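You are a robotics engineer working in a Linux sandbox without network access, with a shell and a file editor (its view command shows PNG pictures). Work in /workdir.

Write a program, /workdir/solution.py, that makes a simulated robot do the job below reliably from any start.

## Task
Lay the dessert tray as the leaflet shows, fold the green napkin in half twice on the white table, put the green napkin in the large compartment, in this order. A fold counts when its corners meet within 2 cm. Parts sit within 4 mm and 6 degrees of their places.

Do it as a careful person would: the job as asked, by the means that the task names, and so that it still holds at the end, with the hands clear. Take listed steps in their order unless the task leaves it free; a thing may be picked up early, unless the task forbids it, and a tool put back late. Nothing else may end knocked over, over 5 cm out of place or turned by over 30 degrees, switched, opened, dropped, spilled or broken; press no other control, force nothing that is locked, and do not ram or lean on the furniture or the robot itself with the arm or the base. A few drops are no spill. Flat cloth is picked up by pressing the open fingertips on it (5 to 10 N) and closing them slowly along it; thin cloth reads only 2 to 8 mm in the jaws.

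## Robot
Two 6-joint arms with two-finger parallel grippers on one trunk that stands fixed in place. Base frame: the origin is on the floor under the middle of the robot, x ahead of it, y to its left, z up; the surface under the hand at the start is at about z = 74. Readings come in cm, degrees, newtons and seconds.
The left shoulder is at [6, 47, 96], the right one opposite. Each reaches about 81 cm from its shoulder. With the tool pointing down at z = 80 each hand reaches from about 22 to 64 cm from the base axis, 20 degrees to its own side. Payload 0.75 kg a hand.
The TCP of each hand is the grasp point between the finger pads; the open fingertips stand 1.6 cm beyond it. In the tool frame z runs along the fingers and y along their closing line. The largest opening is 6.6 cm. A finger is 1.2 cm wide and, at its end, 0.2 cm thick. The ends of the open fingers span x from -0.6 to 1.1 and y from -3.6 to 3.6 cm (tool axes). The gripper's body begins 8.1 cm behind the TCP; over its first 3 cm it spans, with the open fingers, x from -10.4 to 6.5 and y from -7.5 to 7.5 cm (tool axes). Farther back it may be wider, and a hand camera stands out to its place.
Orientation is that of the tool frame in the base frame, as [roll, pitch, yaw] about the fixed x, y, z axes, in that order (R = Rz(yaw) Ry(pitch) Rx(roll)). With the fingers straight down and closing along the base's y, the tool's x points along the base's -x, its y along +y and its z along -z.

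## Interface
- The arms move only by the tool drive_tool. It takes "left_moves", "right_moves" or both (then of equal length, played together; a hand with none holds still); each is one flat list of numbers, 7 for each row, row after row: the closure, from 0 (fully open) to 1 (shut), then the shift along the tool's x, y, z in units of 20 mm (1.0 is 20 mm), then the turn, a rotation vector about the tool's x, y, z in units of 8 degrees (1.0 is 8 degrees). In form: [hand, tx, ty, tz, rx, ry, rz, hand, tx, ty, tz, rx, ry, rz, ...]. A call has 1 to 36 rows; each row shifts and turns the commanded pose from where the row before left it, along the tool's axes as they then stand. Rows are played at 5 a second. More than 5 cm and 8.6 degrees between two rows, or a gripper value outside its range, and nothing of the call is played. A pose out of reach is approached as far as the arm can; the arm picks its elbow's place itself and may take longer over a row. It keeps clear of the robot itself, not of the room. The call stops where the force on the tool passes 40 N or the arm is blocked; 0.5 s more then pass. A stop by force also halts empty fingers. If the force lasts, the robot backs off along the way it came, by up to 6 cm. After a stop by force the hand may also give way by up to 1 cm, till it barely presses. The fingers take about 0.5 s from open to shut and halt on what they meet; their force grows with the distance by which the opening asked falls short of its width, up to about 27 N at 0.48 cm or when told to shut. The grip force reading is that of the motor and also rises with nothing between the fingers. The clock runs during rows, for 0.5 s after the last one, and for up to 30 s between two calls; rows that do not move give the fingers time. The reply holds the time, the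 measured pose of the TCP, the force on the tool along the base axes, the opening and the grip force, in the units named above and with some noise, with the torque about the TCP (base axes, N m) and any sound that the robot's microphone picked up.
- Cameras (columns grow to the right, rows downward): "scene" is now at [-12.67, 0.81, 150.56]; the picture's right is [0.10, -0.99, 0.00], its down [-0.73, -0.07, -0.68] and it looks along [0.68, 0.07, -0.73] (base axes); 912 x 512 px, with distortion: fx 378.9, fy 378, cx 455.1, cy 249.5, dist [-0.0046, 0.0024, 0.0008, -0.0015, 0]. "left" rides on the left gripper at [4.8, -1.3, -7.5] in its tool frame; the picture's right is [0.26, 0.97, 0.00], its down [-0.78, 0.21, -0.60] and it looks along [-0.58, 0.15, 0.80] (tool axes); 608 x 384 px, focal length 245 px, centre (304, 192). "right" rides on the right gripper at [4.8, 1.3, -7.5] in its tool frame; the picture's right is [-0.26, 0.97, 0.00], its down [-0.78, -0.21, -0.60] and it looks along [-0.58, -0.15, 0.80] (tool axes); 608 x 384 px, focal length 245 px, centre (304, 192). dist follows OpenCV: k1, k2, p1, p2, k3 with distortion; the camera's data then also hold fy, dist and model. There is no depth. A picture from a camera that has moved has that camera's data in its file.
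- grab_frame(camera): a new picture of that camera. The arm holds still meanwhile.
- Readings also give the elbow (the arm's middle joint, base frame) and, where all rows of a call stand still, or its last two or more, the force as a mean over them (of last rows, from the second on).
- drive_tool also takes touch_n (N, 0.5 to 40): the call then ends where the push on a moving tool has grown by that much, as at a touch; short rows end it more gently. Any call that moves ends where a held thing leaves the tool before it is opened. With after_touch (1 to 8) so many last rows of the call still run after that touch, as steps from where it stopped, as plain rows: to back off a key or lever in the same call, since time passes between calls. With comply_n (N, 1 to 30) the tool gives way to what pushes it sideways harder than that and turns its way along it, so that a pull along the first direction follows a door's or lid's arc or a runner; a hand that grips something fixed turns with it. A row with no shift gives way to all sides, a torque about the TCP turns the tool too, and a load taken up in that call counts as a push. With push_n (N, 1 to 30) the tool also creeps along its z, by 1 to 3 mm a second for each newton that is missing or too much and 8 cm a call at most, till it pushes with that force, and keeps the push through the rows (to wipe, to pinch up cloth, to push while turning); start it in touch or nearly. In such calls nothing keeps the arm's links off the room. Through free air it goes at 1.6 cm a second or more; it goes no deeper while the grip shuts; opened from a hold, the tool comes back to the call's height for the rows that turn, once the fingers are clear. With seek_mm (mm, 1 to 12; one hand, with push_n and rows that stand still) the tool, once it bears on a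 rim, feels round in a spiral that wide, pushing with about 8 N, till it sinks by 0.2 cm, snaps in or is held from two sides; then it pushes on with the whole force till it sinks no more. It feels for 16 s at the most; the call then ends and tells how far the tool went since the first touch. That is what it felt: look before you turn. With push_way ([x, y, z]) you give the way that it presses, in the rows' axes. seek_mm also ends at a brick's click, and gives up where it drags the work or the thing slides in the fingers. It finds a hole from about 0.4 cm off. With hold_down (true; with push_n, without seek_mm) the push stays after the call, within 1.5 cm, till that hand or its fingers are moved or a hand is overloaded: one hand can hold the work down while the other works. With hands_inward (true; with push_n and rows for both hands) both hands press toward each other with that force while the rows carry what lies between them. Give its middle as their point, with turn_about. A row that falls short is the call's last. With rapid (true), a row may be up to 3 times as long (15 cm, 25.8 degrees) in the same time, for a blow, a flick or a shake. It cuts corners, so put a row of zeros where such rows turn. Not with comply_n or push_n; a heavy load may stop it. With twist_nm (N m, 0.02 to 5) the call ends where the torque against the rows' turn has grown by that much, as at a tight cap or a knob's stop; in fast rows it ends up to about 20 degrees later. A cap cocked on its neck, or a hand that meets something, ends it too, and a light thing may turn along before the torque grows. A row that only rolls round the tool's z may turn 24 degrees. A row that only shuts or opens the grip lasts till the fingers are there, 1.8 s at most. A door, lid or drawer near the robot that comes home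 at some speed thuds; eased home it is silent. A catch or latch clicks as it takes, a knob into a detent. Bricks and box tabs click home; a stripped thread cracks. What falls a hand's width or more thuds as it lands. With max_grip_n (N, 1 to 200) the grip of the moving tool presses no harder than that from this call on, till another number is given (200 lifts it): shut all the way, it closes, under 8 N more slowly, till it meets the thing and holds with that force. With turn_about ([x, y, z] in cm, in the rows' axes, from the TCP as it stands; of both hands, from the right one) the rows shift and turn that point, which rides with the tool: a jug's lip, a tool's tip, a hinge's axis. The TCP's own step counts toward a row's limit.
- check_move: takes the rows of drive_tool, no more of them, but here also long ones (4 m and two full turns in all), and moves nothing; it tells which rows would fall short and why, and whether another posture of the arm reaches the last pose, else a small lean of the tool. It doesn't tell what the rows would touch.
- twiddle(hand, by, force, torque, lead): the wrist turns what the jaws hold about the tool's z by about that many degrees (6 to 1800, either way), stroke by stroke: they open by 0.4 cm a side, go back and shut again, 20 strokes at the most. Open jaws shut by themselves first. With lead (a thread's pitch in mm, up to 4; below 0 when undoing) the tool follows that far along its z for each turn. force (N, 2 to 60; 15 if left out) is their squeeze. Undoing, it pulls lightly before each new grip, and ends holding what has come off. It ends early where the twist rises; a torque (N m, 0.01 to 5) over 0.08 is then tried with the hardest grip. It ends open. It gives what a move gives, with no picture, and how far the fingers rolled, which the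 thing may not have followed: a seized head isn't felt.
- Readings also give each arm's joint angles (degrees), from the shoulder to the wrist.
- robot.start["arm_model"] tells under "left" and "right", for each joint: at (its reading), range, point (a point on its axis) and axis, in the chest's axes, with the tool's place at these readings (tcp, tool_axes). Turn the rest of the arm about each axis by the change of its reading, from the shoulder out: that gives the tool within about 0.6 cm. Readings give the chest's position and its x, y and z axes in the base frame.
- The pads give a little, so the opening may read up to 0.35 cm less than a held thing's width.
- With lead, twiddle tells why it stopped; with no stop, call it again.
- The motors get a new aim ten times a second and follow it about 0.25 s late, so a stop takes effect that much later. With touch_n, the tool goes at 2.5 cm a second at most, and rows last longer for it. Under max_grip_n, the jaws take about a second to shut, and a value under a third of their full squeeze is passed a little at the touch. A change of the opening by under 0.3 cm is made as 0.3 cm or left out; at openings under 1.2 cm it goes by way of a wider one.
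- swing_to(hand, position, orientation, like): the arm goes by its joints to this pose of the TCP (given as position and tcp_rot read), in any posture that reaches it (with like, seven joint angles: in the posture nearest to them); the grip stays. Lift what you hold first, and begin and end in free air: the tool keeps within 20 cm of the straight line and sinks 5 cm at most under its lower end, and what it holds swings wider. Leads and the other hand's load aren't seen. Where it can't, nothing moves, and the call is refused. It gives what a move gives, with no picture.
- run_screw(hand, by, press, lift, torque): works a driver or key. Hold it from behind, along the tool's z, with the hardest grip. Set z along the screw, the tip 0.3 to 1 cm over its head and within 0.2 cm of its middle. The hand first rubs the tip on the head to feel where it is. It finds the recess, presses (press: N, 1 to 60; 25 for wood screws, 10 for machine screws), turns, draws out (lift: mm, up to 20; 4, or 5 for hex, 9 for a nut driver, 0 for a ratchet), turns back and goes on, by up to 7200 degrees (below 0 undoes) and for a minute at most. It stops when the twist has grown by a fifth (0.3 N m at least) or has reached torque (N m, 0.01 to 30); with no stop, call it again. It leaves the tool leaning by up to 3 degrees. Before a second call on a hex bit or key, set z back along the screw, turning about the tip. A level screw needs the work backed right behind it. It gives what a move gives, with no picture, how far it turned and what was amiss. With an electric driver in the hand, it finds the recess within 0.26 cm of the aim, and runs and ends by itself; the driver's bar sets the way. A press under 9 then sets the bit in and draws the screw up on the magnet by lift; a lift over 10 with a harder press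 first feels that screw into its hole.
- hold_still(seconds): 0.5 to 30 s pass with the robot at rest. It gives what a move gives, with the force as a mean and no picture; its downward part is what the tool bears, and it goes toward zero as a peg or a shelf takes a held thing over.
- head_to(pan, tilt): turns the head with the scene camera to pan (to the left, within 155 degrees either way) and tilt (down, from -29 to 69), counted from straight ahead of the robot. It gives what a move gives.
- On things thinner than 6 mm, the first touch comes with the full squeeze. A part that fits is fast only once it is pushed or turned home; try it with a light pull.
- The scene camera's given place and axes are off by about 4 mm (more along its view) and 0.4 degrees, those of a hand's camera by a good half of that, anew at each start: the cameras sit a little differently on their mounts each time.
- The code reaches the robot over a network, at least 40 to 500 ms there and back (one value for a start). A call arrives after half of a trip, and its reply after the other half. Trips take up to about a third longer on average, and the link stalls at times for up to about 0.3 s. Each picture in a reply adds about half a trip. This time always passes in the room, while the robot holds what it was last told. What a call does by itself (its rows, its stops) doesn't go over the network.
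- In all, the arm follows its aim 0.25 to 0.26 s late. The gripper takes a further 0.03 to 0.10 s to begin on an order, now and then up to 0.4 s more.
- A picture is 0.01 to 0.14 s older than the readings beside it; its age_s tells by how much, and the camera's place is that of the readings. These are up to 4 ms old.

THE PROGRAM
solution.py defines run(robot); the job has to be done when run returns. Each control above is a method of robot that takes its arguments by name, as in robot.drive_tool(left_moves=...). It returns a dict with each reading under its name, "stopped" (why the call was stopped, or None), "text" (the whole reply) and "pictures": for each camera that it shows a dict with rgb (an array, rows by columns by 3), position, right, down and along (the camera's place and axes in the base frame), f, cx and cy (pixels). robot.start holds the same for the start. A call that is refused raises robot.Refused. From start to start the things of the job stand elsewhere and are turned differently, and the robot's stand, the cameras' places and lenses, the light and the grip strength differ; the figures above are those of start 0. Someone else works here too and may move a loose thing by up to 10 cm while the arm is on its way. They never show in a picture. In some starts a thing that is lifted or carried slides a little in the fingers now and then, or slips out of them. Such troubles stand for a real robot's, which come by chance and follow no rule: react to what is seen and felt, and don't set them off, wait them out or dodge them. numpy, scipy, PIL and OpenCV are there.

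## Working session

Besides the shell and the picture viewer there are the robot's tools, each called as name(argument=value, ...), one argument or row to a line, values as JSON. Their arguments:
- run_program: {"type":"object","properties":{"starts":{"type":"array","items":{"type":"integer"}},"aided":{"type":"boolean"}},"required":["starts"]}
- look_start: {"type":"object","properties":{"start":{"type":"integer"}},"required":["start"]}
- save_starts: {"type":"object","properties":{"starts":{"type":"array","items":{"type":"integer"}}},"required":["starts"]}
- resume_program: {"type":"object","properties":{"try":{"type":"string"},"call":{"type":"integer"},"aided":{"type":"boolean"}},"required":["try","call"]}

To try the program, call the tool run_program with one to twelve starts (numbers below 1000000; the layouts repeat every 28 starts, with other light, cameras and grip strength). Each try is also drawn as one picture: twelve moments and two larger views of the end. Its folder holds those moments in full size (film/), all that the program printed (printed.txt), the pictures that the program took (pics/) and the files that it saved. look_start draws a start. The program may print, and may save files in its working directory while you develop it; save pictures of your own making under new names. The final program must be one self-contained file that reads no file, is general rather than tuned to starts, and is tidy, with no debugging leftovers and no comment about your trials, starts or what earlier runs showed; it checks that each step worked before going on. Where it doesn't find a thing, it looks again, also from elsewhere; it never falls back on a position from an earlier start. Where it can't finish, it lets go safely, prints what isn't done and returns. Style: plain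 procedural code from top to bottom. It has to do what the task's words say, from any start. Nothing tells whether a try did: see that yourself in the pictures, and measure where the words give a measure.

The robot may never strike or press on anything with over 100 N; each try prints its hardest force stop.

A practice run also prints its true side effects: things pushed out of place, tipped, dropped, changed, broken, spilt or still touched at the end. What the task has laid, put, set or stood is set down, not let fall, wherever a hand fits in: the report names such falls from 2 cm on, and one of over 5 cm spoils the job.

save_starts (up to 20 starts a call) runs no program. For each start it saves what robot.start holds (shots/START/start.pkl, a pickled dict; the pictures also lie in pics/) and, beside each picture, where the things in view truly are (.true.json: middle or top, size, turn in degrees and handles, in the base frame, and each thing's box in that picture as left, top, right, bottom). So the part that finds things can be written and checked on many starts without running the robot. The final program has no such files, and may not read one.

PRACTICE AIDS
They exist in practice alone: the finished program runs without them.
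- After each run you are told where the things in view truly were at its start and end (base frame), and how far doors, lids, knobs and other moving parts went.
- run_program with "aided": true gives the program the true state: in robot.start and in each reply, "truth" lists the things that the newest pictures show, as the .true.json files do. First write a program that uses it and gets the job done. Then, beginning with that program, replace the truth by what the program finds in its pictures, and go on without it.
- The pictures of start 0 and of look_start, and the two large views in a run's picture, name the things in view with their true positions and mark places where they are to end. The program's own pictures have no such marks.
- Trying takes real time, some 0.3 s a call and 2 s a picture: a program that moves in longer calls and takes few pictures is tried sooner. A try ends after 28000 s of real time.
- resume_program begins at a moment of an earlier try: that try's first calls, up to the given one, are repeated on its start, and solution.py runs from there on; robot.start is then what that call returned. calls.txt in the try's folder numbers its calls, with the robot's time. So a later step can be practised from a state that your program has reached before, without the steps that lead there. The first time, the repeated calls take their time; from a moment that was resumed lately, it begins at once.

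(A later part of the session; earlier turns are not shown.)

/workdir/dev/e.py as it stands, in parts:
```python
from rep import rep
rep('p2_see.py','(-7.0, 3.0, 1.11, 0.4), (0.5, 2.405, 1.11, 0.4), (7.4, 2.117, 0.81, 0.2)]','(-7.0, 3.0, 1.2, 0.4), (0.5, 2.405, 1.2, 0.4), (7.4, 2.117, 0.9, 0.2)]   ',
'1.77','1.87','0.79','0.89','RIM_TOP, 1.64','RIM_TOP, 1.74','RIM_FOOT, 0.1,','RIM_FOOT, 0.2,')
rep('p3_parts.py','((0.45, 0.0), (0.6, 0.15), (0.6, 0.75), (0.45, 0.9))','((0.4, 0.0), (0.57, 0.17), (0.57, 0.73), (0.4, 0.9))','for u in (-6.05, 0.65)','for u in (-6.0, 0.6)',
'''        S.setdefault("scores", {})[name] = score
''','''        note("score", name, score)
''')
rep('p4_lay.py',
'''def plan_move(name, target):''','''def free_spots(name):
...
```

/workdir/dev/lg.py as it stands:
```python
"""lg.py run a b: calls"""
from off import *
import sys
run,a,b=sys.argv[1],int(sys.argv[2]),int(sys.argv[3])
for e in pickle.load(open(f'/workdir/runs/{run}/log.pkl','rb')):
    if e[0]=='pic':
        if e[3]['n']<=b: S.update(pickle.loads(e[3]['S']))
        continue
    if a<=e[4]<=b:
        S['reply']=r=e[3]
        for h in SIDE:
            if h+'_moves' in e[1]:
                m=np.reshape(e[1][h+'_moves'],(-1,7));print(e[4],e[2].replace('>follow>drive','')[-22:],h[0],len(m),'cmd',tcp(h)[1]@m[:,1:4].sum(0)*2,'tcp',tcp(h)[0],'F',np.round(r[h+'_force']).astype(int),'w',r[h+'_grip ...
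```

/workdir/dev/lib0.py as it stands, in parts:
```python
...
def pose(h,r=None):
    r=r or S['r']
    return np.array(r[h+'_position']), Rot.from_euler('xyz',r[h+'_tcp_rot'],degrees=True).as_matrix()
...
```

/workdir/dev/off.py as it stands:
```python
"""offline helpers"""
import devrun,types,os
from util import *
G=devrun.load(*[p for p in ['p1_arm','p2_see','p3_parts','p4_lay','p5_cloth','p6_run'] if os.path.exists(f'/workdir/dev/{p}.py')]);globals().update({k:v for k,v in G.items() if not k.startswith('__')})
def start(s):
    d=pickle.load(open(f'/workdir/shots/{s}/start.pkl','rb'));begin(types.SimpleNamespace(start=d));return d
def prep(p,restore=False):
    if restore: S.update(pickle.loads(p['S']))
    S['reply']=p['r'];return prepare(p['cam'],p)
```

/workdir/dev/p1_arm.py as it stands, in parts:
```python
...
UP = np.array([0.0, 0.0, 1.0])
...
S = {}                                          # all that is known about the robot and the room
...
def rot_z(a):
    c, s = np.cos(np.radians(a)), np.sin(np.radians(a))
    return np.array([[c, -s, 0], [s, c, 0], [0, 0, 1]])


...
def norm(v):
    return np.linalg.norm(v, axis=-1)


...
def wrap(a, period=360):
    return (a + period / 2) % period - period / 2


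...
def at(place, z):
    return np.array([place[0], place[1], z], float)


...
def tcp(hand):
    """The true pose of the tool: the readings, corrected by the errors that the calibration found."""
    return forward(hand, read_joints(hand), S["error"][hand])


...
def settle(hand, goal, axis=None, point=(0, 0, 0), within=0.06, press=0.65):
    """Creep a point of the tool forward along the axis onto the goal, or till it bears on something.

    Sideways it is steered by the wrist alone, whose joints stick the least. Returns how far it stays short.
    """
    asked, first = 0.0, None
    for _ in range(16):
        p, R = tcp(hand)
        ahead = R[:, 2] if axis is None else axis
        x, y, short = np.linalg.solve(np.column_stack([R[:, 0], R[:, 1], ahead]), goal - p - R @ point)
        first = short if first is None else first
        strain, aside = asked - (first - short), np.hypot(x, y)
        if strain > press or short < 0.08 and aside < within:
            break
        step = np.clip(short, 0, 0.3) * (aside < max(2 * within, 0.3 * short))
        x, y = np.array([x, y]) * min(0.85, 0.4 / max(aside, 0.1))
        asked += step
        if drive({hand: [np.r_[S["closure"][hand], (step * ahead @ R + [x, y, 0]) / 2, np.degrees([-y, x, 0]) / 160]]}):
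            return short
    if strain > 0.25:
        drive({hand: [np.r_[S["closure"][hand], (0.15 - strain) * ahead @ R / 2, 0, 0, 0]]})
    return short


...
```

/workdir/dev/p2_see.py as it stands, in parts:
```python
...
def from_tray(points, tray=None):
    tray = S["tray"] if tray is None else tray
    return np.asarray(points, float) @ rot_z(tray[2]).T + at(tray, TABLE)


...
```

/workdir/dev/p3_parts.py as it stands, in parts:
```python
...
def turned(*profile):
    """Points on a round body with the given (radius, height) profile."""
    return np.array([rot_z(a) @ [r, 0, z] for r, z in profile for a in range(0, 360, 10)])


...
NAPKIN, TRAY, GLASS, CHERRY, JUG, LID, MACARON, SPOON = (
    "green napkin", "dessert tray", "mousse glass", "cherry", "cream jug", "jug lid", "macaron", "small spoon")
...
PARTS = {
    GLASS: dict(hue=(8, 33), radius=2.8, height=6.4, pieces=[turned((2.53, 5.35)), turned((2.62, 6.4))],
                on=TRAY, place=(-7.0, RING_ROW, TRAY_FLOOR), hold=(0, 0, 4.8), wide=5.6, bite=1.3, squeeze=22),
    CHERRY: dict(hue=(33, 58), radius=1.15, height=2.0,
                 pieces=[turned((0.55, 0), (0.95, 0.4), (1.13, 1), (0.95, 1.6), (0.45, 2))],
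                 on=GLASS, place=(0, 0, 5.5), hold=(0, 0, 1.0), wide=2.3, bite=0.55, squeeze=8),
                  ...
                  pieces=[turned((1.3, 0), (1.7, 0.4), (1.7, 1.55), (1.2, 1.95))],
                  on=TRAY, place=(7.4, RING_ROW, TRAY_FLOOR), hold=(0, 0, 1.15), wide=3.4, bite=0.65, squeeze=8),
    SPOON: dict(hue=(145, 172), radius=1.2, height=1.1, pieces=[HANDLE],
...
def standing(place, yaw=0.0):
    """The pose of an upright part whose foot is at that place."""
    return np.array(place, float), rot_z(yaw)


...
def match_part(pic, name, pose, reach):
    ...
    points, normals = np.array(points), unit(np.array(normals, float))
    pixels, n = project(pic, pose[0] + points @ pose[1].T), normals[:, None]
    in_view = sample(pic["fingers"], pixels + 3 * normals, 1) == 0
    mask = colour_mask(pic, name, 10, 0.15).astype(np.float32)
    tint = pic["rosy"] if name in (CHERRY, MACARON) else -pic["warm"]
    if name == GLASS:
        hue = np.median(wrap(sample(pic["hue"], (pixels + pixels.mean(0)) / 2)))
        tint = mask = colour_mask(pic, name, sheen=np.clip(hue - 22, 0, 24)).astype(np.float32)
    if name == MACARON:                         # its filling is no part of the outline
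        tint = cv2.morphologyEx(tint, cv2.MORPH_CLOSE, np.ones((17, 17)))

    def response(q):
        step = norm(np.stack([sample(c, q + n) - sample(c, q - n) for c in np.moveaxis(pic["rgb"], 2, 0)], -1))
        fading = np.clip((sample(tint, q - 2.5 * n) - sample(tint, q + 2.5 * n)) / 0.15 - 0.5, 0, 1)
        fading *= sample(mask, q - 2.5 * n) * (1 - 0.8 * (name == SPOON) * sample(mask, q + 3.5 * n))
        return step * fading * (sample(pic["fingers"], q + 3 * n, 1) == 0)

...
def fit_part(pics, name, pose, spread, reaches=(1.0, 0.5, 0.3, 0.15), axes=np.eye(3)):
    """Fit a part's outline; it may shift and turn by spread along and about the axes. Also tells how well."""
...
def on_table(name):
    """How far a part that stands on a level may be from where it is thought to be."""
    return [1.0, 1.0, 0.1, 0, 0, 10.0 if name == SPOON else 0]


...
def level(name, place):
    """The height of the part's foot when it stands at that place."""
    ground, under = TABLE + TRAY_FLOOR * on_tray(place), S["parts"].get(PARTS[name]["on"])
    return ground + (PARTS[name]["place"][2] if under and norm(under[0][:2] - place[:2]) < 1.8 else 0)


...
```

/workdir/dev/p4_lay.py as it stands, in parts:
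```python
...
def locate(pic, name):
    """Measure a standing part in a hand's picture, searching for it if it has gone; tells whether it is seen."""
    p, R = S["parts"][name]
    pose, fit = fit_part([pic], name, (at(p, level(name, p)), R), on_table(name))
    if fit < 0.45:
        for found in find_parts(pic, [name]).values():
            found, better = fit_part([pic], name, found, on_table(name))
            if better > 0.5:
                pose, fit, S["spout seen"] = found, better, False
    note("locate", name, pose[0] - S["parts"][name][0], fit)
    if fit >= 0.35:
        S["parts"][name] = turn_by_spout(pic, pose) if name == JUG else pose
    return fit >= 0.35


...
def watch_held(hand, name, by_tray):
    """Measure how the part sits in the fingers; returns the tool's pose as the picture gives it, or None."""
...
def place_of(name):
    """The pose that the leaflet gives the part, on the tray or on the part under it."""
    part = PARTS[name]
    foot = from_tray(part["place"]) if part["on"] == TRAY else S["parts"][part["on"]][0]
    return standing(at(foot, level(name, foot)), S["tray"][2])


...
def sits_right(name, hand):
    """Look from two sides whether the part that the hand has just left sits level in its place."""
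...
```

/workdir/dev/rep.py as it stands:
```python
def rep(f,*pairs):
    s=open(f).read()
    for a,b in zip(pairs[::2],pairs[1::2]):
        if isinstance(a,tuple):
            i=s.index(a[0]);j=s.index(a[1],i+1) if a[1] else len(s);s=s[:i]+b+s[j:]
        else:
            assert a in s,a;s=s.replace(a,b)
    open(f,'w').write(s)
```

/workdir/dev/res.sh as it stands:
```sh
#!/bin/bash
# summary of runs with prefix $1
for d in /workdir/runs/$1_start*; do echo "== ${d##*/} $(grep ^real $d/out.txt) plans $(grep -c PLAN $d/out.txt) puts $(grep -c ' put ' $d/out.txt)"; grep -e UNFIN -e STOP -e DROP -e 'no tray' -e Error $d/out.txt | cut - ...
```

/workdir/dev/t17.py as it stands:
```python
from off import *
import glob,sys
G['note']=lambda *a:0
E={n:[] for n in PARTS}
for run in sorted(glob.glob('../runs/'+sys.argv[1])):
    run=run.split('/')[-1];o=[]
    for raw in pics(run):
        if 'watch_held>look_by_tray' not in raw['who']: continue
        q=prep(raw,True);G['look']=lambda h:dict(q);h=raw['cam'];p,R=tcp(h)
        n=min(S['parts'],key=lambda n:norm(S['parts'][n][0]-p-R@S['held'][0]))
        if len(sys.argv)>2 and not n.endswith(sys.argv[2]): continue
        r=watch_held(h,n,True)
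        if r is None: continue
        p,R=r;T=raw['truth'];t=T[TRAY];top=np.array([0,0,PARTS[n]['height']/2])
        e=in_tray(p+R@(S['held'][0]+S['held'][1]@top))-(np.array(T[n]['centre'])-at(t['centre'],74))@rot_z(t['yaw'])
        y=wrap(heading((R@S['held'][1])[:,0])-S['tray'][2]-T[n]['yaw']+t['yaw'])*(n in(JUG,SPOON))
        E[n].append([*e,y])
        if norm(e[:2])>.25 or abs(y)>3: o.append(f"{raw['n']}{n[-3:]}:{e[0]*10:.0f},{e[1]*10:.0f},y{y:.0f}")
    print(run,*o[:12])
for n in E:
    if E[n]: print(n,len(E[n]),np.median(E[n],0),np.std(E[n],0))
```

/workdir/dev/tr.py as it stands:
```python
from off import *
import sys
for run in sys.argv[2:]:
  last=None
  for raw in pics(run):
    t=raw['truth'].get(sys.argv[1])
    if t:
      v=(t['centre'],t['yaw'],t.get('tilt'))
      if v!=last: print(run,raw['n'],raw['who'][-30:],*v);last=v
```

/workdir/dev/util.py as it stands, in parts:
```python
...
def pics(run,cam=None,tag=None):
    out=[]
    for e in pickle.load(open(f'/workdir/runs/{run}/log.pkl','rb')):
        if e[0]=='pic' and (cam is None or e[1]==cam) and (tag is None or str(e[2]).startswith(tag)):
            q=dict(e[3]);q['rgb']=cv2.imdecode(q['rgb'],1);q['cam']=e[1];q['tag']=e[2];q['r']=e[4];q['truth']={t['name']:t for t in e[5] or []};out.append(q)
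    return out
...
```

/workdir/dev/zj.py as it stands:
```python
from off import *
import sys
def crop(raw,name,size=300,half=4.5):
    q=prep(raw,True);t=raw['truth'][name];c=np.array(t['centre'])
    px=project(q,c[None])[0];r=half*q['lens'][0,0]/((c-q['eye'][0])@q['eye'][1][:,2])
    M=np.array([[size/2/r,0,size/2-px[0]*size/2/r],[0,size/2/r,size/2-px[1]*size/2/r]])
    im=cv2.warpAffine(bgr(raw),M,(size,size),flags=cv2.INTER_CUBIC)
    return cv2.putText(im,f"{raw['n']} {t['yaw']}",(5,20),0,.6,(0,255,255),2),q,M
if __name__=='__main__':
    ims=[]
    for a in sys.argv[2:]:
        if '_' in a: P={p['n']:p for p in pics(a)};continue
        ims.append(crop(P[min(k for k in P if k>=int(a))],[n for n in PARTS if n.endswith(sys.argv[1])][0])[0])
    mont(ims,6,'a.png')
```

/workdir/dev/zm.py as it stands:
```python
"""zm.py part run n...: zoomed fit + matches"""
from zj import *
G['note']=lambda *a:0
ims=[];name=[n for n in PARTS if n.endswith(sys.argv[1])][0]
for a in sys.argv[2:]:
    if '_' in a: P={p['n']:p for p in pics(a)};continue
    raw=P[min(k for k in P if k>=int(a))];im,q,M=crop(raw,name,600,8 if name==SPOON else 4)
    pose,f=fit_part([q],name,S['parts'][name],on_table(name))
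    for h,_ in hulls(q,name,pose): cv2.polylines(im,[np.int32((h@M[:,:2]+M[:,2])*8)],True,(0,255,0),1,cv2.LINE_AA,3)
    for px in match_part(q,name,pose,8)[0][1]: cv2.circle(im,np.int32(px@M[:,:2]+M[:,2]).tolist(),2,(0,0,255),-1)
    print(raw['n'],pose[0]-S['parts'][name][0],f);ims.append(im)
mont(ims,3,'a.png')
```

run_program(
  starts=[4,5,19,23,25,27],
  aided=true,
)

```text
start 4: the program ran to its end; ended at 766 s after 566 calls; force stops 0; side effects: none; picture: runs/011_start4/film.png
truly, at the start (base frame, cm): dessert tray middle [52.4, -30.1, 75.0], turned 178.0 degrees; mousse glass middle [46.7, 3.4, 77.2], turned 30.0 degrees; cherry middle [56.5, 7.9, 75.0], turned -48.0 degrees; cream jug middle [63.8, -3.2, 76.5], turned -75.0 degrees; jug lid middle [65.8, 10.7, 75.3], turned -36.0 degrees; macaron middle [37.2, 9.6, 75.0], turned 84.0 degrees; small spoon middle [38.9, -1.7, 74.5], turned -95.0 degrees; green napkin middle [58.4, 29.5, 76.5], its own corners [[62.8, 28.7, 74.0], [59.6, 20.1, 74.7], [55.7, 26.5, 78.6], [56.0, 42.4, 74.1]], 18% lying open; white table top [62.5, 10.0, 74.0], turned -90.0 degrees; large compartment top [52.1, -37.4, 74.5], turned 178.0 degrees
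truly, at the end (base frame, cm): dessert tray middle [51.8, -30.1, 75.0], turned 178.0 degrees; mousse glass middle [59.0, -21.8, 77.8], turned 0.0 degrees; cherry middle [59.5, -21.7, 81.1], turned 13.0 degrees; cream jug middle [51.5, -21.6, 77.1], turned -180.0 degrees; jug lid middle [51.5, -21.6, 80.1], turned -4.0 degrees; macaron middle [44.5, -21.5, 75.6], turned 173.0 degrees; small spoon middle [52.2, -15.2, 75.1], turned 178.0 degrees; green napkin middle [58.4, 29.5, 76.5], its own corners [[62.8, 28.7, 74.0], [59.6, 20.1, 74.7], [55.7, 26.5, 78.6], [56.0, 42.4, 74.1]], 18% lying open; white table top [62.5, 10.0, 74.0], turned -90.0 degrees; large compartment top [51.6, -37.3, 74.5], turned 178.0 degrees

start 5: the program ran to its end; ended at 414 s after 287 calls; force stops 0; side effects: none; picture: runs/011_start5/film.png
truly, at the start (base frame, cm): dessert tray middle [57.8, -28.3, 75.0], turned 75.0 degrees; mousse glass middle [38.1, 0.0, 77.2], turned -117.0 degrees; cherry middle [53.2, -8.0, 75.0], turned -3.0 degrees; cream jug middle [48.7, 4.9, 76.5], turned -57.0 degrees; jug lid middle [41.8, 10.9, 75.3], turned -10.0 degrees; macaron middle [37.3, -8.0, 75.0], turned -42.0 degrees; small spoon middle [25.5, 1.1, 74.5], turned 124.0 degrees; green napkin middle [46.5, 28.4, 76.2], its own corners [[50.8, 26.1, 74.1], [45.1, 19.0, 74.1], [39.9, 27.9, 74.1], [50.4, 42.4, 74.1]], 20% lying open; white table top [52.5, 10.0, 74.0], turned -90.0 degrees; large compartment top [50.8, -26.5, 74.5], turned 75.0 degrees
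truly, at the end (base frame, cm): dessert tray middle [57.9, -28.3, 75.0], turned 75.0 degrees; mousse glass middle [64.2, -37.2, 77.8], turned -161.0 degrees; cherry middle [64.0, -37.2, 81.1], turned -33.0 degrees; cream jug middle [66.3, -30.0, 77.1], turned 77.0 degrees; jug lid middle [66.3, -29.9, 80.1], turned -9.0 degrees; macaron middle [67.8, -23.3, 75.6], turned -147.0 degrees; small spoon middle [25.5, 1.1, 74.5], turned 124.0 degrees; green napkin middle [46.5, 28.4, 76.2], its own corners [[50.8, 26.1, 74.1], [45.1, 19.0, 74.1], [39.9, 27.9, 74.1], [50.4, 42.4, 74.1]], 20% lying open; white table top [52.5, 10.0, 74.0], turned -90.0 degrees; large compartment top [50.9, -26.5, 74.5], turned 75.0 degrees
truly, parts that move: light switch rocker turns from -7 (shut) to 7 (open) degrees: 7 at the start, 7 to 7 on the way, 7 at the end

start 19: the program ran to its end; ended at 533 s after 466 calls; force stops 0; side effects: none; picture: runs/011_start19/film.png
truly, at the start (base frame, cm): dessert tray middle [41.5, -35.6, 75.0], turned -178.0 degrees; mousse glass middle [53.6, 4.3, 77.2], turned 6.0 degrees; cherry middle [68.1, -14.9, 75.0], turned 120.0 degrees; cream jug middle [50.0, -7.3, 76.5], turned 169.0 degrees; jug lid middle [38.6, 1.8, 75.3], turned 149.0 degrees; macaron middle [45.0, 4.1, 75.0], turned -95.0 degrees; small spoon middle [33.4, -8.3, 74.5], turned -49.0 degrees; green napkin middle [44.3, 26.5, 76.3], its own corners [[51.0, 24.0, 74.1], [47.3, 16.7, 74.7], [36.5, 23.4, 74.1], [53.4, 37.9, 74.1]], 24% lying open; large compartment top [41.8, -42.8, 74.5], turned -178.0 degrees
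truly, at the end (base frame, cm): dessert tray middle [41.4, -35.6, 75.0], turned -177.0 degrees; mousse glass middle [48.1, -26.9, 77.8], turned 67.0 degrees; cherry middle [48.4, -26.9, 81.1], turned 66.0 degrees; cream jug middle [40.5, -27.1, 77.1], turned -176.0 degrees; jug lid middle [40.5, -27.0, 80.1], turned 16.0 degrees; macaron middle [33.7, -27.5, 75.6], turned -164.0 degrees; small spoon middle [40.7, -20.6, 75.1], turned -178.0 degrees; green napkin middle [44.3, 26.5, 76.3], its own corners [[51.0, 24.0, 74.1], [47.3, 16.7, 74.7], [36.5, 23.4, 74.1], [53.4, 37.9, 74.1]], 24% lying open; white table top [57.5, 5.0, 74.0], turned -90.0 degrees; large compartment top [41.8, -42.9, 74.5], turned -177.0 degrees

start 23: the program ran to its end; ended at 342 s after 244 calls; force stops 0; side effects: none; picture: runs/011_start23/film.png
truly, at the start (base frame, cm): dessert tray middle [58.2, -38.3, 75.0], turned 80.0 degrees; mousse glass middle [36.9, -15.8, 77.2], turned 90.0 degrees; cherry middle [43.6, -9.2, 75.0], turned 107.0 degrees; cream jug middle [54.9, -18.6, 76.5], turned -154.0 degrees; jug lid middle [59.9, -10.6, 75.3], turned 75.0 degrees; macaron middle [57.0, -3.2, 75.0], turned 27.0 degrees; small spoon middle [25.1, -19.7, 74.5], turned -113.0 degrees; green napkin middle [51.0, 19.8, 76.0], its own corners [[55.7, 14.7, 74.1], [48.9, 8.7, 75.7], [44.3, 25.9, 77.4], [58.0, 29.0, 74.1]], 19% lying open; white table top [52.5, 0.0, 74.0], turned -90.0 degrees; large compartment top [51.1, -37.1, 74.5], turned 80.0 degrees; dessert tray leaflet middle [74.3, 7.5, 87.3], turned -90.0 degrees
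truly, at the end (base frame, cm): dessert tray middle [58.3, -38.2, 75.0], turned 81.0 degrees; mousse glass middle [65.4, -46.5, 77.8], turned 125.0 degrees; cherry middle [65.5, -46.5, 81.1], turned 67.0 degrees; cream jug middle [66.9, -39.0, 77.1], turned 79.0 degrees; jug lid middle [66.9, -39.1, 80.1], turned 96.0 degrees; macaron middle [67.7, -32.3, 75.6], turned -14.0 degrees; small spoon middle [25.1, -19.7, 74.5], turned -113.0 degrees; green napkin middle [51.0, 19.8, 76.0], its own corners [[55.7, 14.7, 74.1], [48.9, 8.7, 75.7], [44.3, 25.9, 77.4], [58.0, 29.0, 74.1]], 19% lying open; white table top [52.5, 0.0, 74.0], turned -90.0 degrees; large compartment top [51.2, -37.0, 74.5], turned 81.0 degrees
truly, parts that move: light switch rocker turns from -7 (shut) to 7 (open) degrees: 7 at the start, 7 to 7 on the way, 7 at the end

start 25: the program ran to its end; ended at 672 s after 495 calls; force stops 0; side effects: none; picture: runs/011_start25/film.png
truly, at the start (base frame, cm): dessert tray middle [53.8, -35.0, 75.0], turned 175.0 degrees; mousse glass middle [51.1, -9.5, 77.2], turned -16.0 degrees; cherry middle [62.8, -10.7, 75.0], turned 43.0 degrees; cream jug middle [43.3, 12.5, 76.5], turned -129.0 degrees; jug lid middle [60.8, 7.8, 75.3], turned 150.0 degrees; macaron middle [36.3, -21.7, 75.0], turned 152.0 degrees; small spoon middle [49.1, 1.7, 74.5], turned 40.0 degrees; green napkin middle [49.5, 24.7, 76.0], its own corners [[55.3, 25.7, 74.1], [54.3, 16.5, 75.0], [47.9, 17.8, 76.0], [47.9, 36.7, 74.1]], 22% lying open; white table top [62.5, 5.0, 74.0], turned -90.0 degrees; large compartment top [53.2, -42.2, 74.5], turned 175.0 degrees
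truly, at the end (base frame, cm): dessert tray middle [53.8, -35.0, 75.0], turned 175.0 degrees; mousse glass middle [61.5, -27.2, 77.8], turned -36.0 degrees; cherry middle [61.7, -27.2, 81.1], turned 54.0 degrees; cream jug middle [54.0, -26.4, 77.1], turned 176.0 degrees; jug lid middle [54.0, -26.3, 80.1], turned 55.0 degrees; macaron middle [46.9, -26.0, 75.6], turned 118.0 degrees; small spoon middle [54.8, -20.0, 75.1], turned 174.0 degrees; green napkin middle [49.5, 24.7, 76.0], its own corners [[55.3, 25.7, 74.1], [54.3, 16.5, 75.0], [47.9, 17.8, 76.0], [47.9, 36.7, 74.1]], 22% lying open; white table top [62.5, 5.0, 74.0], turned -90.0 degrees; large compartment top [53.2, -42.2, 74.5], turned 175.0 degrees

start 27: the program ran to its end; ended at 535 s after 392 calls; force stops 1, the hardest at 40 N; side effects: none; picture: runs/011_start27/film.png
truly, at the start (base frame, cm): dessert tray middle [48.1, -41.1, 75.0], turned -94.0 degrees; mousse glass middle [32.4, -10.1, 77.2], turned 9.0 degrees; cherry middle [53.5, -1.4, 75.0], turned 46.0 degrees; cream jug middle [45.7, -19.4, 76.5], turned 136.0 degrees; jug lid middle [61.3, -13.3, 75.3], turned -58.0 degrees; macaron middle [59.7, 0.7, 75.0], turned -162.0 degrees; small spoon middle [37.9, 5.8, 74.5], turned 12.0 degrees; green napkin middle [54.4, 22.0, 76.2], its own corners [[60.3, 20.1, 74.1], [53.7, 12.6, 74.4], [49.4, 17.0, 74.2], [60.0, 33.4, 74.1]], 22% lying open; white table top [57.5, 5.0, 74.0], turned -90.0 degrees; large compartment top [55.4, -41.5, 74.5], turned -94.0 degrees
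truly, at the end (base frame, cm): dessert tray middle [47.9, -40.9, 75.0], turned -94.0 degrees; mousse glass middle [40.0, -33.4, 77.8], turned 112.0 degrees; cherry middle [39.2, -34.0, 81.1], turned -45.0 degrees; cream jug middle [39.4, -40.9, 77.1], turned -94.0 degrees; jug lid middle [39.4, -40.9, 80.1], turned 14.0 degrees; macaron middle [39.1, -47.8, 75.6], turned -90.0 degrees; small spoon middle [33.1, -39.6, 75.1], turned -92.0 degrees; green napkin middle [54.4, 22.0, 76.2], its own corners [[60.3, 20.1, 74.1], [53.7, 12.6, 74.4], [49.4, 17.0, 74.2], [60.0, 33.4, 74.1]], 22% lying open; white table top [57.5, 5.0, 74.0], turned -90.0 degrees; large compartment top [55.2, -41.4, 74.5], turned -94.0 degrees
```

```bash
cd /workdir/dev; python - <<'E'
s=open('e.py').read()
i=s.index("rep('p2_see.py'");j=s.index("rep('p3_parts.py'");s=s[:i]+s[j:]
i=s.index(",\n'''        S.setdefault");j=s.index("rep('p4_lay.py'");s=s[:i]+")\n"+s[j:]
exec(s)
E
./res.sh 011; for s in 4 27; do awk '/PLAN cherry/{f=1} /PLAN cream/{f=0} f' ../runs/011_start$s/out.txt | grep -e sits -e PLAN -e down -e STOP| cut -c1-110; python tr.py cherry 011_start$s | tail -12; done
```

```text
== 011_start19 real 788 plans 9 puts 42
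ass -1,2|rry -4,2|jug -0,-0 y1|lid -1,-1|ron -1,0|oon -1,-0 y-1|
== 011_start23 real 501 plans 6 puts 15
UNFINISHED no hand can bring the small spoon to its place
ass -1,2|rry -1,1|jug 1,-1 y-2|lid -0,-1|ron -1,2|oon 131,507 y166|
== 011_start25 real 916 plans 12 puts 39
ass 0,1|rry -2,1|jug 1,-1 y1|lid 1,-2|ron 3,2|oon 3,-0 y-1|
== 011_start27 real 740 plans 17 puts 21
UNFINISHED the cherry is not in its place
  STOP 331 lay>put>set_jaws>drive stopped in row 1 (right hand): the force on the tool passed its limit at 40 
ass 1,1|rry 7,-6|jug 1,0 y0|lid 1,0|ron 1,2|oon -3,1 y2|
== 011_start4 real 1051 plans 15 puts 36
ass 1,-0|rry -4,-1|jug 1,0 y2|lid 1,0|ron 2,2|oon 1,1 y0|
== 011_start5 real 586 plans 7 puts 18
UNFINISHED no hand can bring the small spoon to its place
ass 0,1|rry -0,3|jug 0,-0 y2|lid 1,-0|ron -0,3|oon 200,539 y49|
70 PLAN cherry left (20, np.int64(330), 0) [35.  3. 74.]
99 down [-0.08 -0.   -0.03]
101 PLAN cherry right (10, np.int64(345), 0) [ 60.21 -21.39  80.1 ]
140 down [-0.04  0.03 -0.07]
146 sits cherry [ 0.72  0.19 -0.03] tilt 1.54 yaw -134.99 fit 0.3 2
146 PLAN cherry right (20, np.int64(330), 0) [ 60.21 -21.39  80.1 ]
180 down [-0.06 -0.02  0.1 ]
186 sits cherry [0.1  0.09 0.04] tilt 1.77 yaw -120.01 fit 0.8 2
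011_start4 96 lay>put>watch_held>look [34.9, 2.8, 75.9] -32.0 0
011_start4 105 main>lay>pick>look [34.7, 2.9, 75.0] -32.0 0
011_start4 127 t>watch_held>look_by_tray>look [59.6, -22.1, 83.5] -3.0 0
011_start4 129 t>watch_held>look_by_tray>look [59.6, -21.8, 82.8] -4.0 0
011_start4 136 t>watch_held>look_by_tray>look [59.6, -21.9, 81.7] -4.0 1
011_start4 144 y>sits_right>look_by_tray>look [59.5, -21.8, 81.1] -3.0 0
011_start4 164 t>watch_held>look_by_tray>look [59.9, -21.9, 83.4] 12.0 0
011_start4 166 t>watch_held>look_by_tray>look [59.7, -21.9, 82.3] 12.0 1
011_start4 173 t>watch_held>look_by_tray>look [59.8, -21.8, 81.7] 12.0 0
011_start4 184 y>sits_right>look_by_tray>look [59.8, -21.8, 81.1] 12.0 0
011_start4 421 y>sits_right>look_by_tray>look [59.9, -21.7, 81.1] 12.0 0
011_start4 468 y>sits_right>look_by_tray>look [59.5, -21.7, 81.1] 13.0 0
71 PLAN cherry right (-30, np.int64(210), 0) [ 40.55 -33.48  80.1 ]
107 down [ 0.03  0.01 -0.02]
113 sits cherry [-0.01  0.09  0.27] tilt 4.73 yaw -0.1 fit 0.89 2
113 PLAN cherry right (0, np.int64(120), 0) [ 40.55 -33.48  80.1 ]
119 PLAN cherry right (0, np.int64(120), 0) [ 40.55 -33.48  80.1 ]
125 PLAN cherry right (0, np.int64(120), 0) [ 40.55 -33.48  80.1 ]
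143 PLAN cherry right (0, np.int64(120), 0) [ 40.55 -33.48  80.1 ]
149 PLAN cherry right (0, np.int64(120), 0) [ 40.55 -33.48  80.1 ]
155 PLAN cherry right (0, np.int64(120), 0) [ 40.55 -33.48  80.1 ]
161 PLAN cherry right (0, np.int64(120), 0) [ 40.55 -33.48  80.1 ]
167 PLAN cherry right (0, np.int64(120), 0) [ 40.55 -33.48  80.1 ]
173 PLAN cherry right (0, np.int64(120), 0) [ 40.55 -33.48  80.1 ]
011_start27 3 main>survey>overview>look [53.5, -1.4, 75.0] 46.0 0
011_start27 96 t>watch_held>look_by_tray>look [39.9, -33.4, 83.5] -47.0 2
011_start27 98 t>watch_held>look_by_tray>look [39.8, -33.6, 82.7] -46.0 1
011_start27 105 t>watch_held>look_by_tray>look [39.8, -33.5, 81.8] -46.0 1
011_start27 111 y>sits_right>look_by_tray>look [40.0, -33.4, 81.1] -46.0 0
011_start27 146 main>lay>pick>look [39.3, -34.2, 81.1] -44.0 0
011_start27 334 y>sits_right>look_by_tray>look [39.2, -34.0, 81.1] -45.0 0
```

```bash
cd /workdir/dev; python lg.py 011_start27 322 333; awk '$1>=290 && $1<=340' ../runs/011_start27/out.txt | grep -e PLAN -e put; awk '$1>=113 && $1<=146' ../runs/011_start27/out.txt | grep -v -e cost -e PLAN;  sed -i 's/crop(raw,name,600,8 if name==SPOON else 4)/crop(raw,name,450,8 if name==SPOON else 4)/; s/mont(ims,3/mont(ims,4/' zm.py; python zm.py rry 011_start27 111 113 116 128 135 146 011_start4 144 146
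```

```text
322 lay>put>settle>drive r 1 cmd [-0.08 -0.   -0.  ] tcp [ 39.96 -47.63  76.95] F [ 4 -1  3] w 3.3 5.4 
324 lay>put>settle>drive r 1 cmd [-0.02 -0.04 -0.3 ] tcp [ 39.81 -47.63  76.66] F [-4  1  3] w 3.3 5.9 
325 lay>put>settle>drive r 1 cmd [ 0.12 -0.03 -0.3 ] tcp [ 39.89 -47.6   76.49] F [ 3 -1 12] w 3.3 6.1 
326 lay>put>settle>drive r 1 cmd [ 0.04 -0.06 -0.2 ] tcp [ 39.98 -47.62  76.48] F [ 0 -1 16] w 3.33 6.1 
327 lay>put>settle>drive r 1 cmd [-0.04 -0.05 -0.19] tcp [ 40.05 -47.63  76.4 ] F [-2  1 19] w 3.27 4.9 
328 lay>put>settle>drive r 1 cmd [-0.11 -0.03 -0.12] tcp [ 40.05 -47.62  76.39] F [-7  1 17] w 3.23 8.7 
329 lay>put>settle>drive r 1 cmd [-0.11 -0.04 -0.11] tcp [ 40.04 -47.63  76.38] F [-4  2 18] w 3.23 8.9 
330 lay>put>settle>drive r 1 cmd [ 0.  -0.   0.5] tcp [ 40.03 -47.63  76.37] F [-2  4 10] w 3.23 8.6 
331 lay>put>set_jaws>drive r 1 cmd [0. 0. 0.] tcp [ 40.02 -47.75  76.39] F [-2  0 -1] w 3.89 0.0 stopped in row 1 (right h
332 withdraw>move r 8 cmd [0.3  0.82 9.65] tcp [ 39.83 -47.64  85.32] F [ 0  0 -9] w 4.22 0.0 
333 s_right>set_jaws>drive r 1 cmd [0. 0. 0.] tcp [ 39.86 -47.67  85.37] F [ 2  0 -6] w 6.6 0.2 
294 PLAN macaron right (0, np.int64(345), 0) [ 39.84 -47.88  74.6 ]
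314 put [0.08 0.18 2.37] [-0.27 -0.04  0.11]
316 put [-0.06  0.13  1.41] [ 0.39  0.45 -0.03]
323 put [0.03 0.05 0.58] [0.15 0.16 0.05]
336 PLAN small spoon right (10, np.int64(0), 8) [ 33.54 -39.98  74.6 ]
113 matches 150 109 [0.03 0.01 0.05]
113 sits cherry [-0.01  0.09  0.27] tilt 4.73 yaw -0.1 fit 0.89 2
116 locate cherry [ 0.75 -0.14  0.  ] 0.29
122 locate cherry [ 0.73 -0.14  0.  ] 0.33
128 locate cherry [ 0.74 -0.14  0.  ] 0.4
131 locate cherry [-0.7   0.08  0.05] 1.0
136 locate cherry [ 0.92  0.11 -0.05] 0.37
139 grasp off [-0.02 -0.01  0.04]
141 width 0.0
146 locate cherry [-0.65 -0.4  -0.  ] 0.19
111 [ 0.14 -0.01  0.03] 0.9791666666666666
113 [0.15 0.13 0.01] 0.6875
116 [ 0.75 -0.14  0.  ] 0.2916666666666667
128 [ 0.74 -0.14  0.  ] 0.3958333333333333
136 [0.89 0.11 0.  ] 0.36585365853658536
146 [-0.65 -0.41  0.  ] 0.1875
144 [0.55 0.12 0.  ] 0.2916666666666667
146 [-0.84 -0.07  0.01] 0.7083333333333334
```

View /workdir/dev/a.png

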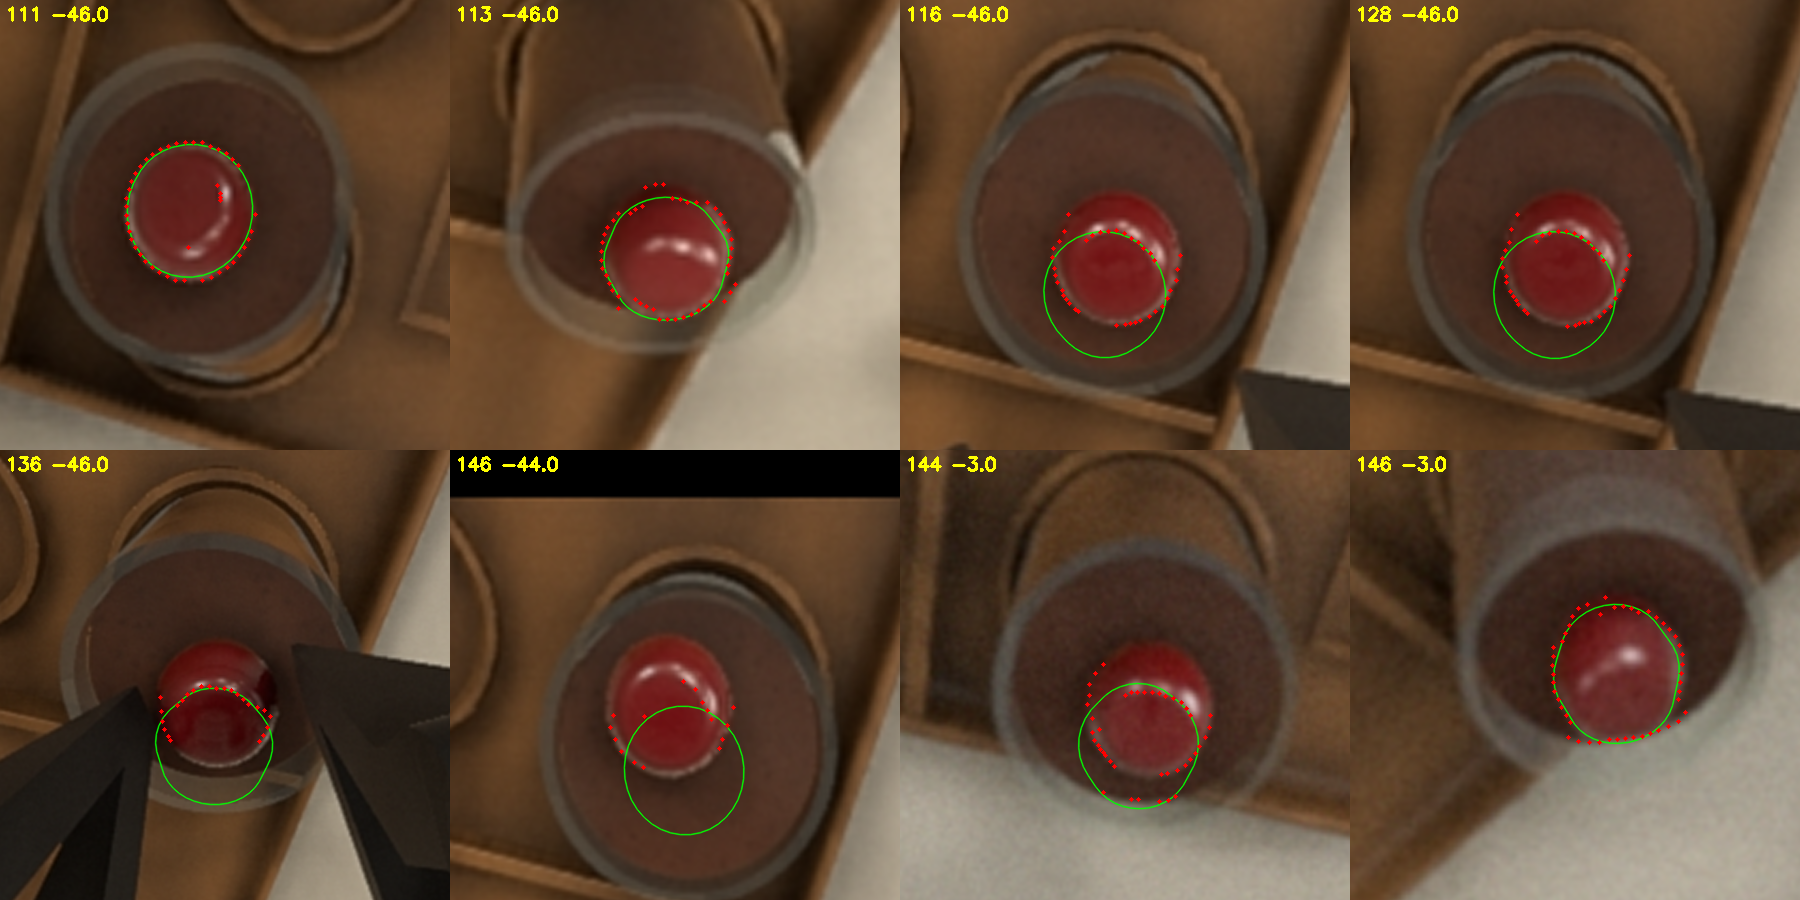

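```bash
cd /workdir/dev; cat > e.py <<'E'
from rep import rep
rep('p3_parts.py',
('''    if name == MACARON:  ''','''    def response(q):
        step = norm('''),
'''    elif name != JUG:                           # highlights and the macaron's filling are no part of the outline
        size = int(min(0.4 * pic["lens"][0, 0] / norm(pose[0] - pic["eye"][0]), 12))
        tint = cv2.morphologyEx(tint, cv2.MORPH_CLOSE, np.ones((2 * size + 1,) * 2))

''',
'turned((0.55, 0), (0.95, 0.4), (1.13, 1), (0.95, 1.6), (0.45, 2))','turned((0.7, 0), (1.02, 0.4), (1.17, 1), (1.02, 1.6), (0.6, 2))',
'hold=(0, 0, 1.15), wide=3.4, bite=0.65','hold=(0, 0, 1.25), wide=3.4, bite=0.6')
rep('p1_arm.py','if strain > press or short','if strain > (press if short > 0.22 else 0.3) or short')
rep('p4_lay.py','''    pose, fit = fit_part([pic], name, (at(p, level(name, p)), R), on_table(name))
    if fit < 0.45:''','''    pose, fit = max((fit_part([pic], name, (at(p, level(name, p)), R), on_table(name), (1.0, 0.5, 0.3, 0.15)[first:])
                     for first in (0, 1, 2)), key=lambda result: result[1])
    if fit < 0.5:''',
'better > 0.5:','better > max(fit + 0.1, 0.5):',
'''    return (norm(off[:2]) < 0.27 and off[2] < 0.25 and (tilt < 6 or name in (CHERRY, MACARON))
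''','''    return (norm(off[:2]) < 0.29 and (name in (CHERRY, SPOON) or off[2] < 0.35 and tilt < 6.5)
''')
rep('t17.py',"r=watch_held(h,n,True)","r=watch_held(h,n,True)")
E
python e.py; cat > t19.py <<'E'
"""replay sits_right"""
from off import *
import glob,sys
N=[];G['note']=lambda *a:N.append(a);G['set_jaws']=G['travel']=lambda *a:0
for run in sorted(glob.glob('../runs/'+sys.argv[1])):
    run=run.split('/')[-1];P=[p for p in pics(run) if 'sits_right' in p['who']];o=[]
    for a,b in zip(P,P[1:]):
        if b['n']-a['n']>3: continue
        qb=prep(b,True);qa=prep(a,True);Q=[qa,qb];G['look']=lambda h:Q.pop(0);h=a['cam'];p,R=tcp(h)
        n=min(S['parts'],key=lambda n:norm(S['parts'][n][0]+S['parts'][n][1]@PARTS[n]['hold']-p+UP-9*R[:,2]))
        ok=sits_right(n,h);T=a['truth'];t=T[TRAY];u=PARTS[n]['on']
        e=(np.array(T[n]['centre'])-T[u]['centre'])@rot_z(t['yaw'])-PARTS[n]['place']
        if N[-1][0]!='sits': o.append(f"{a['n']}{n[-3:]} unseen");continue
        _,_,off,_,tilt,_,yaw,_,fit,_=N[-1];off=off@rot_z(S['tray'][2])
        o.append(f"{a['n']}{n[-3:]}{'' if ok else ' NO'} {off[0]*10:.0f},{off[1]*10:.0f},{off[2]*10:.0f}({e[0]*10:.0f},{e[1]*10:.0f}) t{tilt:.0f}({T[n]['tilt']})"+(f" y{yaw:.0f}({wrap(T[n]['yaw']-t['yaw']):.0f})" if n in(JUG,SPOON) else '')+(f' f{fit:.1f}' if fit<.7 else ''))
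    print(run,' | '.join(o))
E
python t19.py '011_*'
```

```text
011_start19 210ass -1,1,0(-1,2) t1(0) | 299rry -3,-0,-1(-3,0) t2(0) f0.6 | 342jug 0,-2,-0(-1,-1) t3(0) y-0(1) | 377lid -1,0,1(0,0) t0(0) | 418ron -0,-1,0(-1,0) t1(0) | 462oon 1,-0,1(-1,-0) t0(0) y-0(-1)
011_start23 73ass -1,0,-0(-0,1) t1(0) | 116rry 0,-1,-0(0,-1) t1(0) | 162jug 2,-1,-2(1,1) t3(0) y0(-1) | 205lid -1,-0,1(0,-1) t0(0) | 240ron -1,1,-1(-1,2) t2(0)
011_start25 67ass -1,1,-0(0,1) t1(0) | 101rry -2,-0,-1(-2,-0) t4(0) | 184jug 1,-1,-1(1,-1) t4(0) y2(1) | 262lid -1,-1,1(0,-1) t1(0) | 294ron 2,1,0(3,2) t2(0) | 384oon NO 3,0,3(3,-0) t1(0) y-0(0) | 436oon NO 3,0,3(3,-0) t1(0) y-1(-1) | 491oon NO 3,-0,3(3,-0) t1(0) y-1(-1)
011_start27 69ass -0,-0,1(-0,-1) t0(0) | 111rry -1,0,1(-1,-0) t0(0) | 221jug 2,0,-0(1,0) t3(0) y-0(1) | 258lid -1,0,2(-0,1) t1(0) | 334ron 1,2,-1(1,2) t3(0) | 388oon -1,2,-1(-3,1) t2(0) y2(2)
011_start4 68ass -1,0,-0(1,1) t2(0) | 144rry 1,-0,-0(1,-1) t2(0) | 184rry -1,-1,-0(-2,-1) t2(0) | 298jug 1,-1,0(1,0) t3(0) y2(2) | 374lid -1,1,1(0,0) t0(0) | 421ron NO 1,3,0(1,3) t2(0) | 468ron NO 3,-2,0(3,-1) t1(0) | 519ron 1,1,1(2,2) t1(0) | 562oon 1,1,3(1,1) t1(0) y-0(0)
011_start5 70ass 0,-0,-0(-1,1) t1(0) | 113rry -0,1,-1(1,1) t0(0) | 205jug 2,-1,-1(2,0) t2(0) y-1(0) | 241lid 0,-0,1(1,0) t1(0) | 283ron -0,2,-0(-0,3) t2(0)
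```

```bash
cd /workdir/dev; cat > e.py <<'E'
from rep import rep
rep('p4_lay.py',
'''    return standing(at(foot, level(name, foot)), S["tray"][2])''','''    if name == CHERRY:                          # the glass has some play in its ring
        foot = (foot + from_tray(PARTS[GLASS]["place"])) / 2
    return standing(at(foot, level(name, foot)), S["tray"][2])''',
'''    return (norm(off[:2]) < 0.29 and (name in (CHERRY, SPOON) or off[2] < 0.35 and tilt < 6.5)
''','''    return (norm(off[:2]) < (0.22 if name == CHERRY else 0.28)
            and (name in (CHERRY, SPOON) or off[2] < 0.35 and tilt < 6.5)
''',
'''            if name == SPOON:                   # nothing centres it, so aim off against the error that was seen''','''            if name in (CHERRY, MACARON, SPOON):    # nothing centres these, so aim off against the error seen''')
E
python e.py && python -c "import off"
```

```text
(no output)
```

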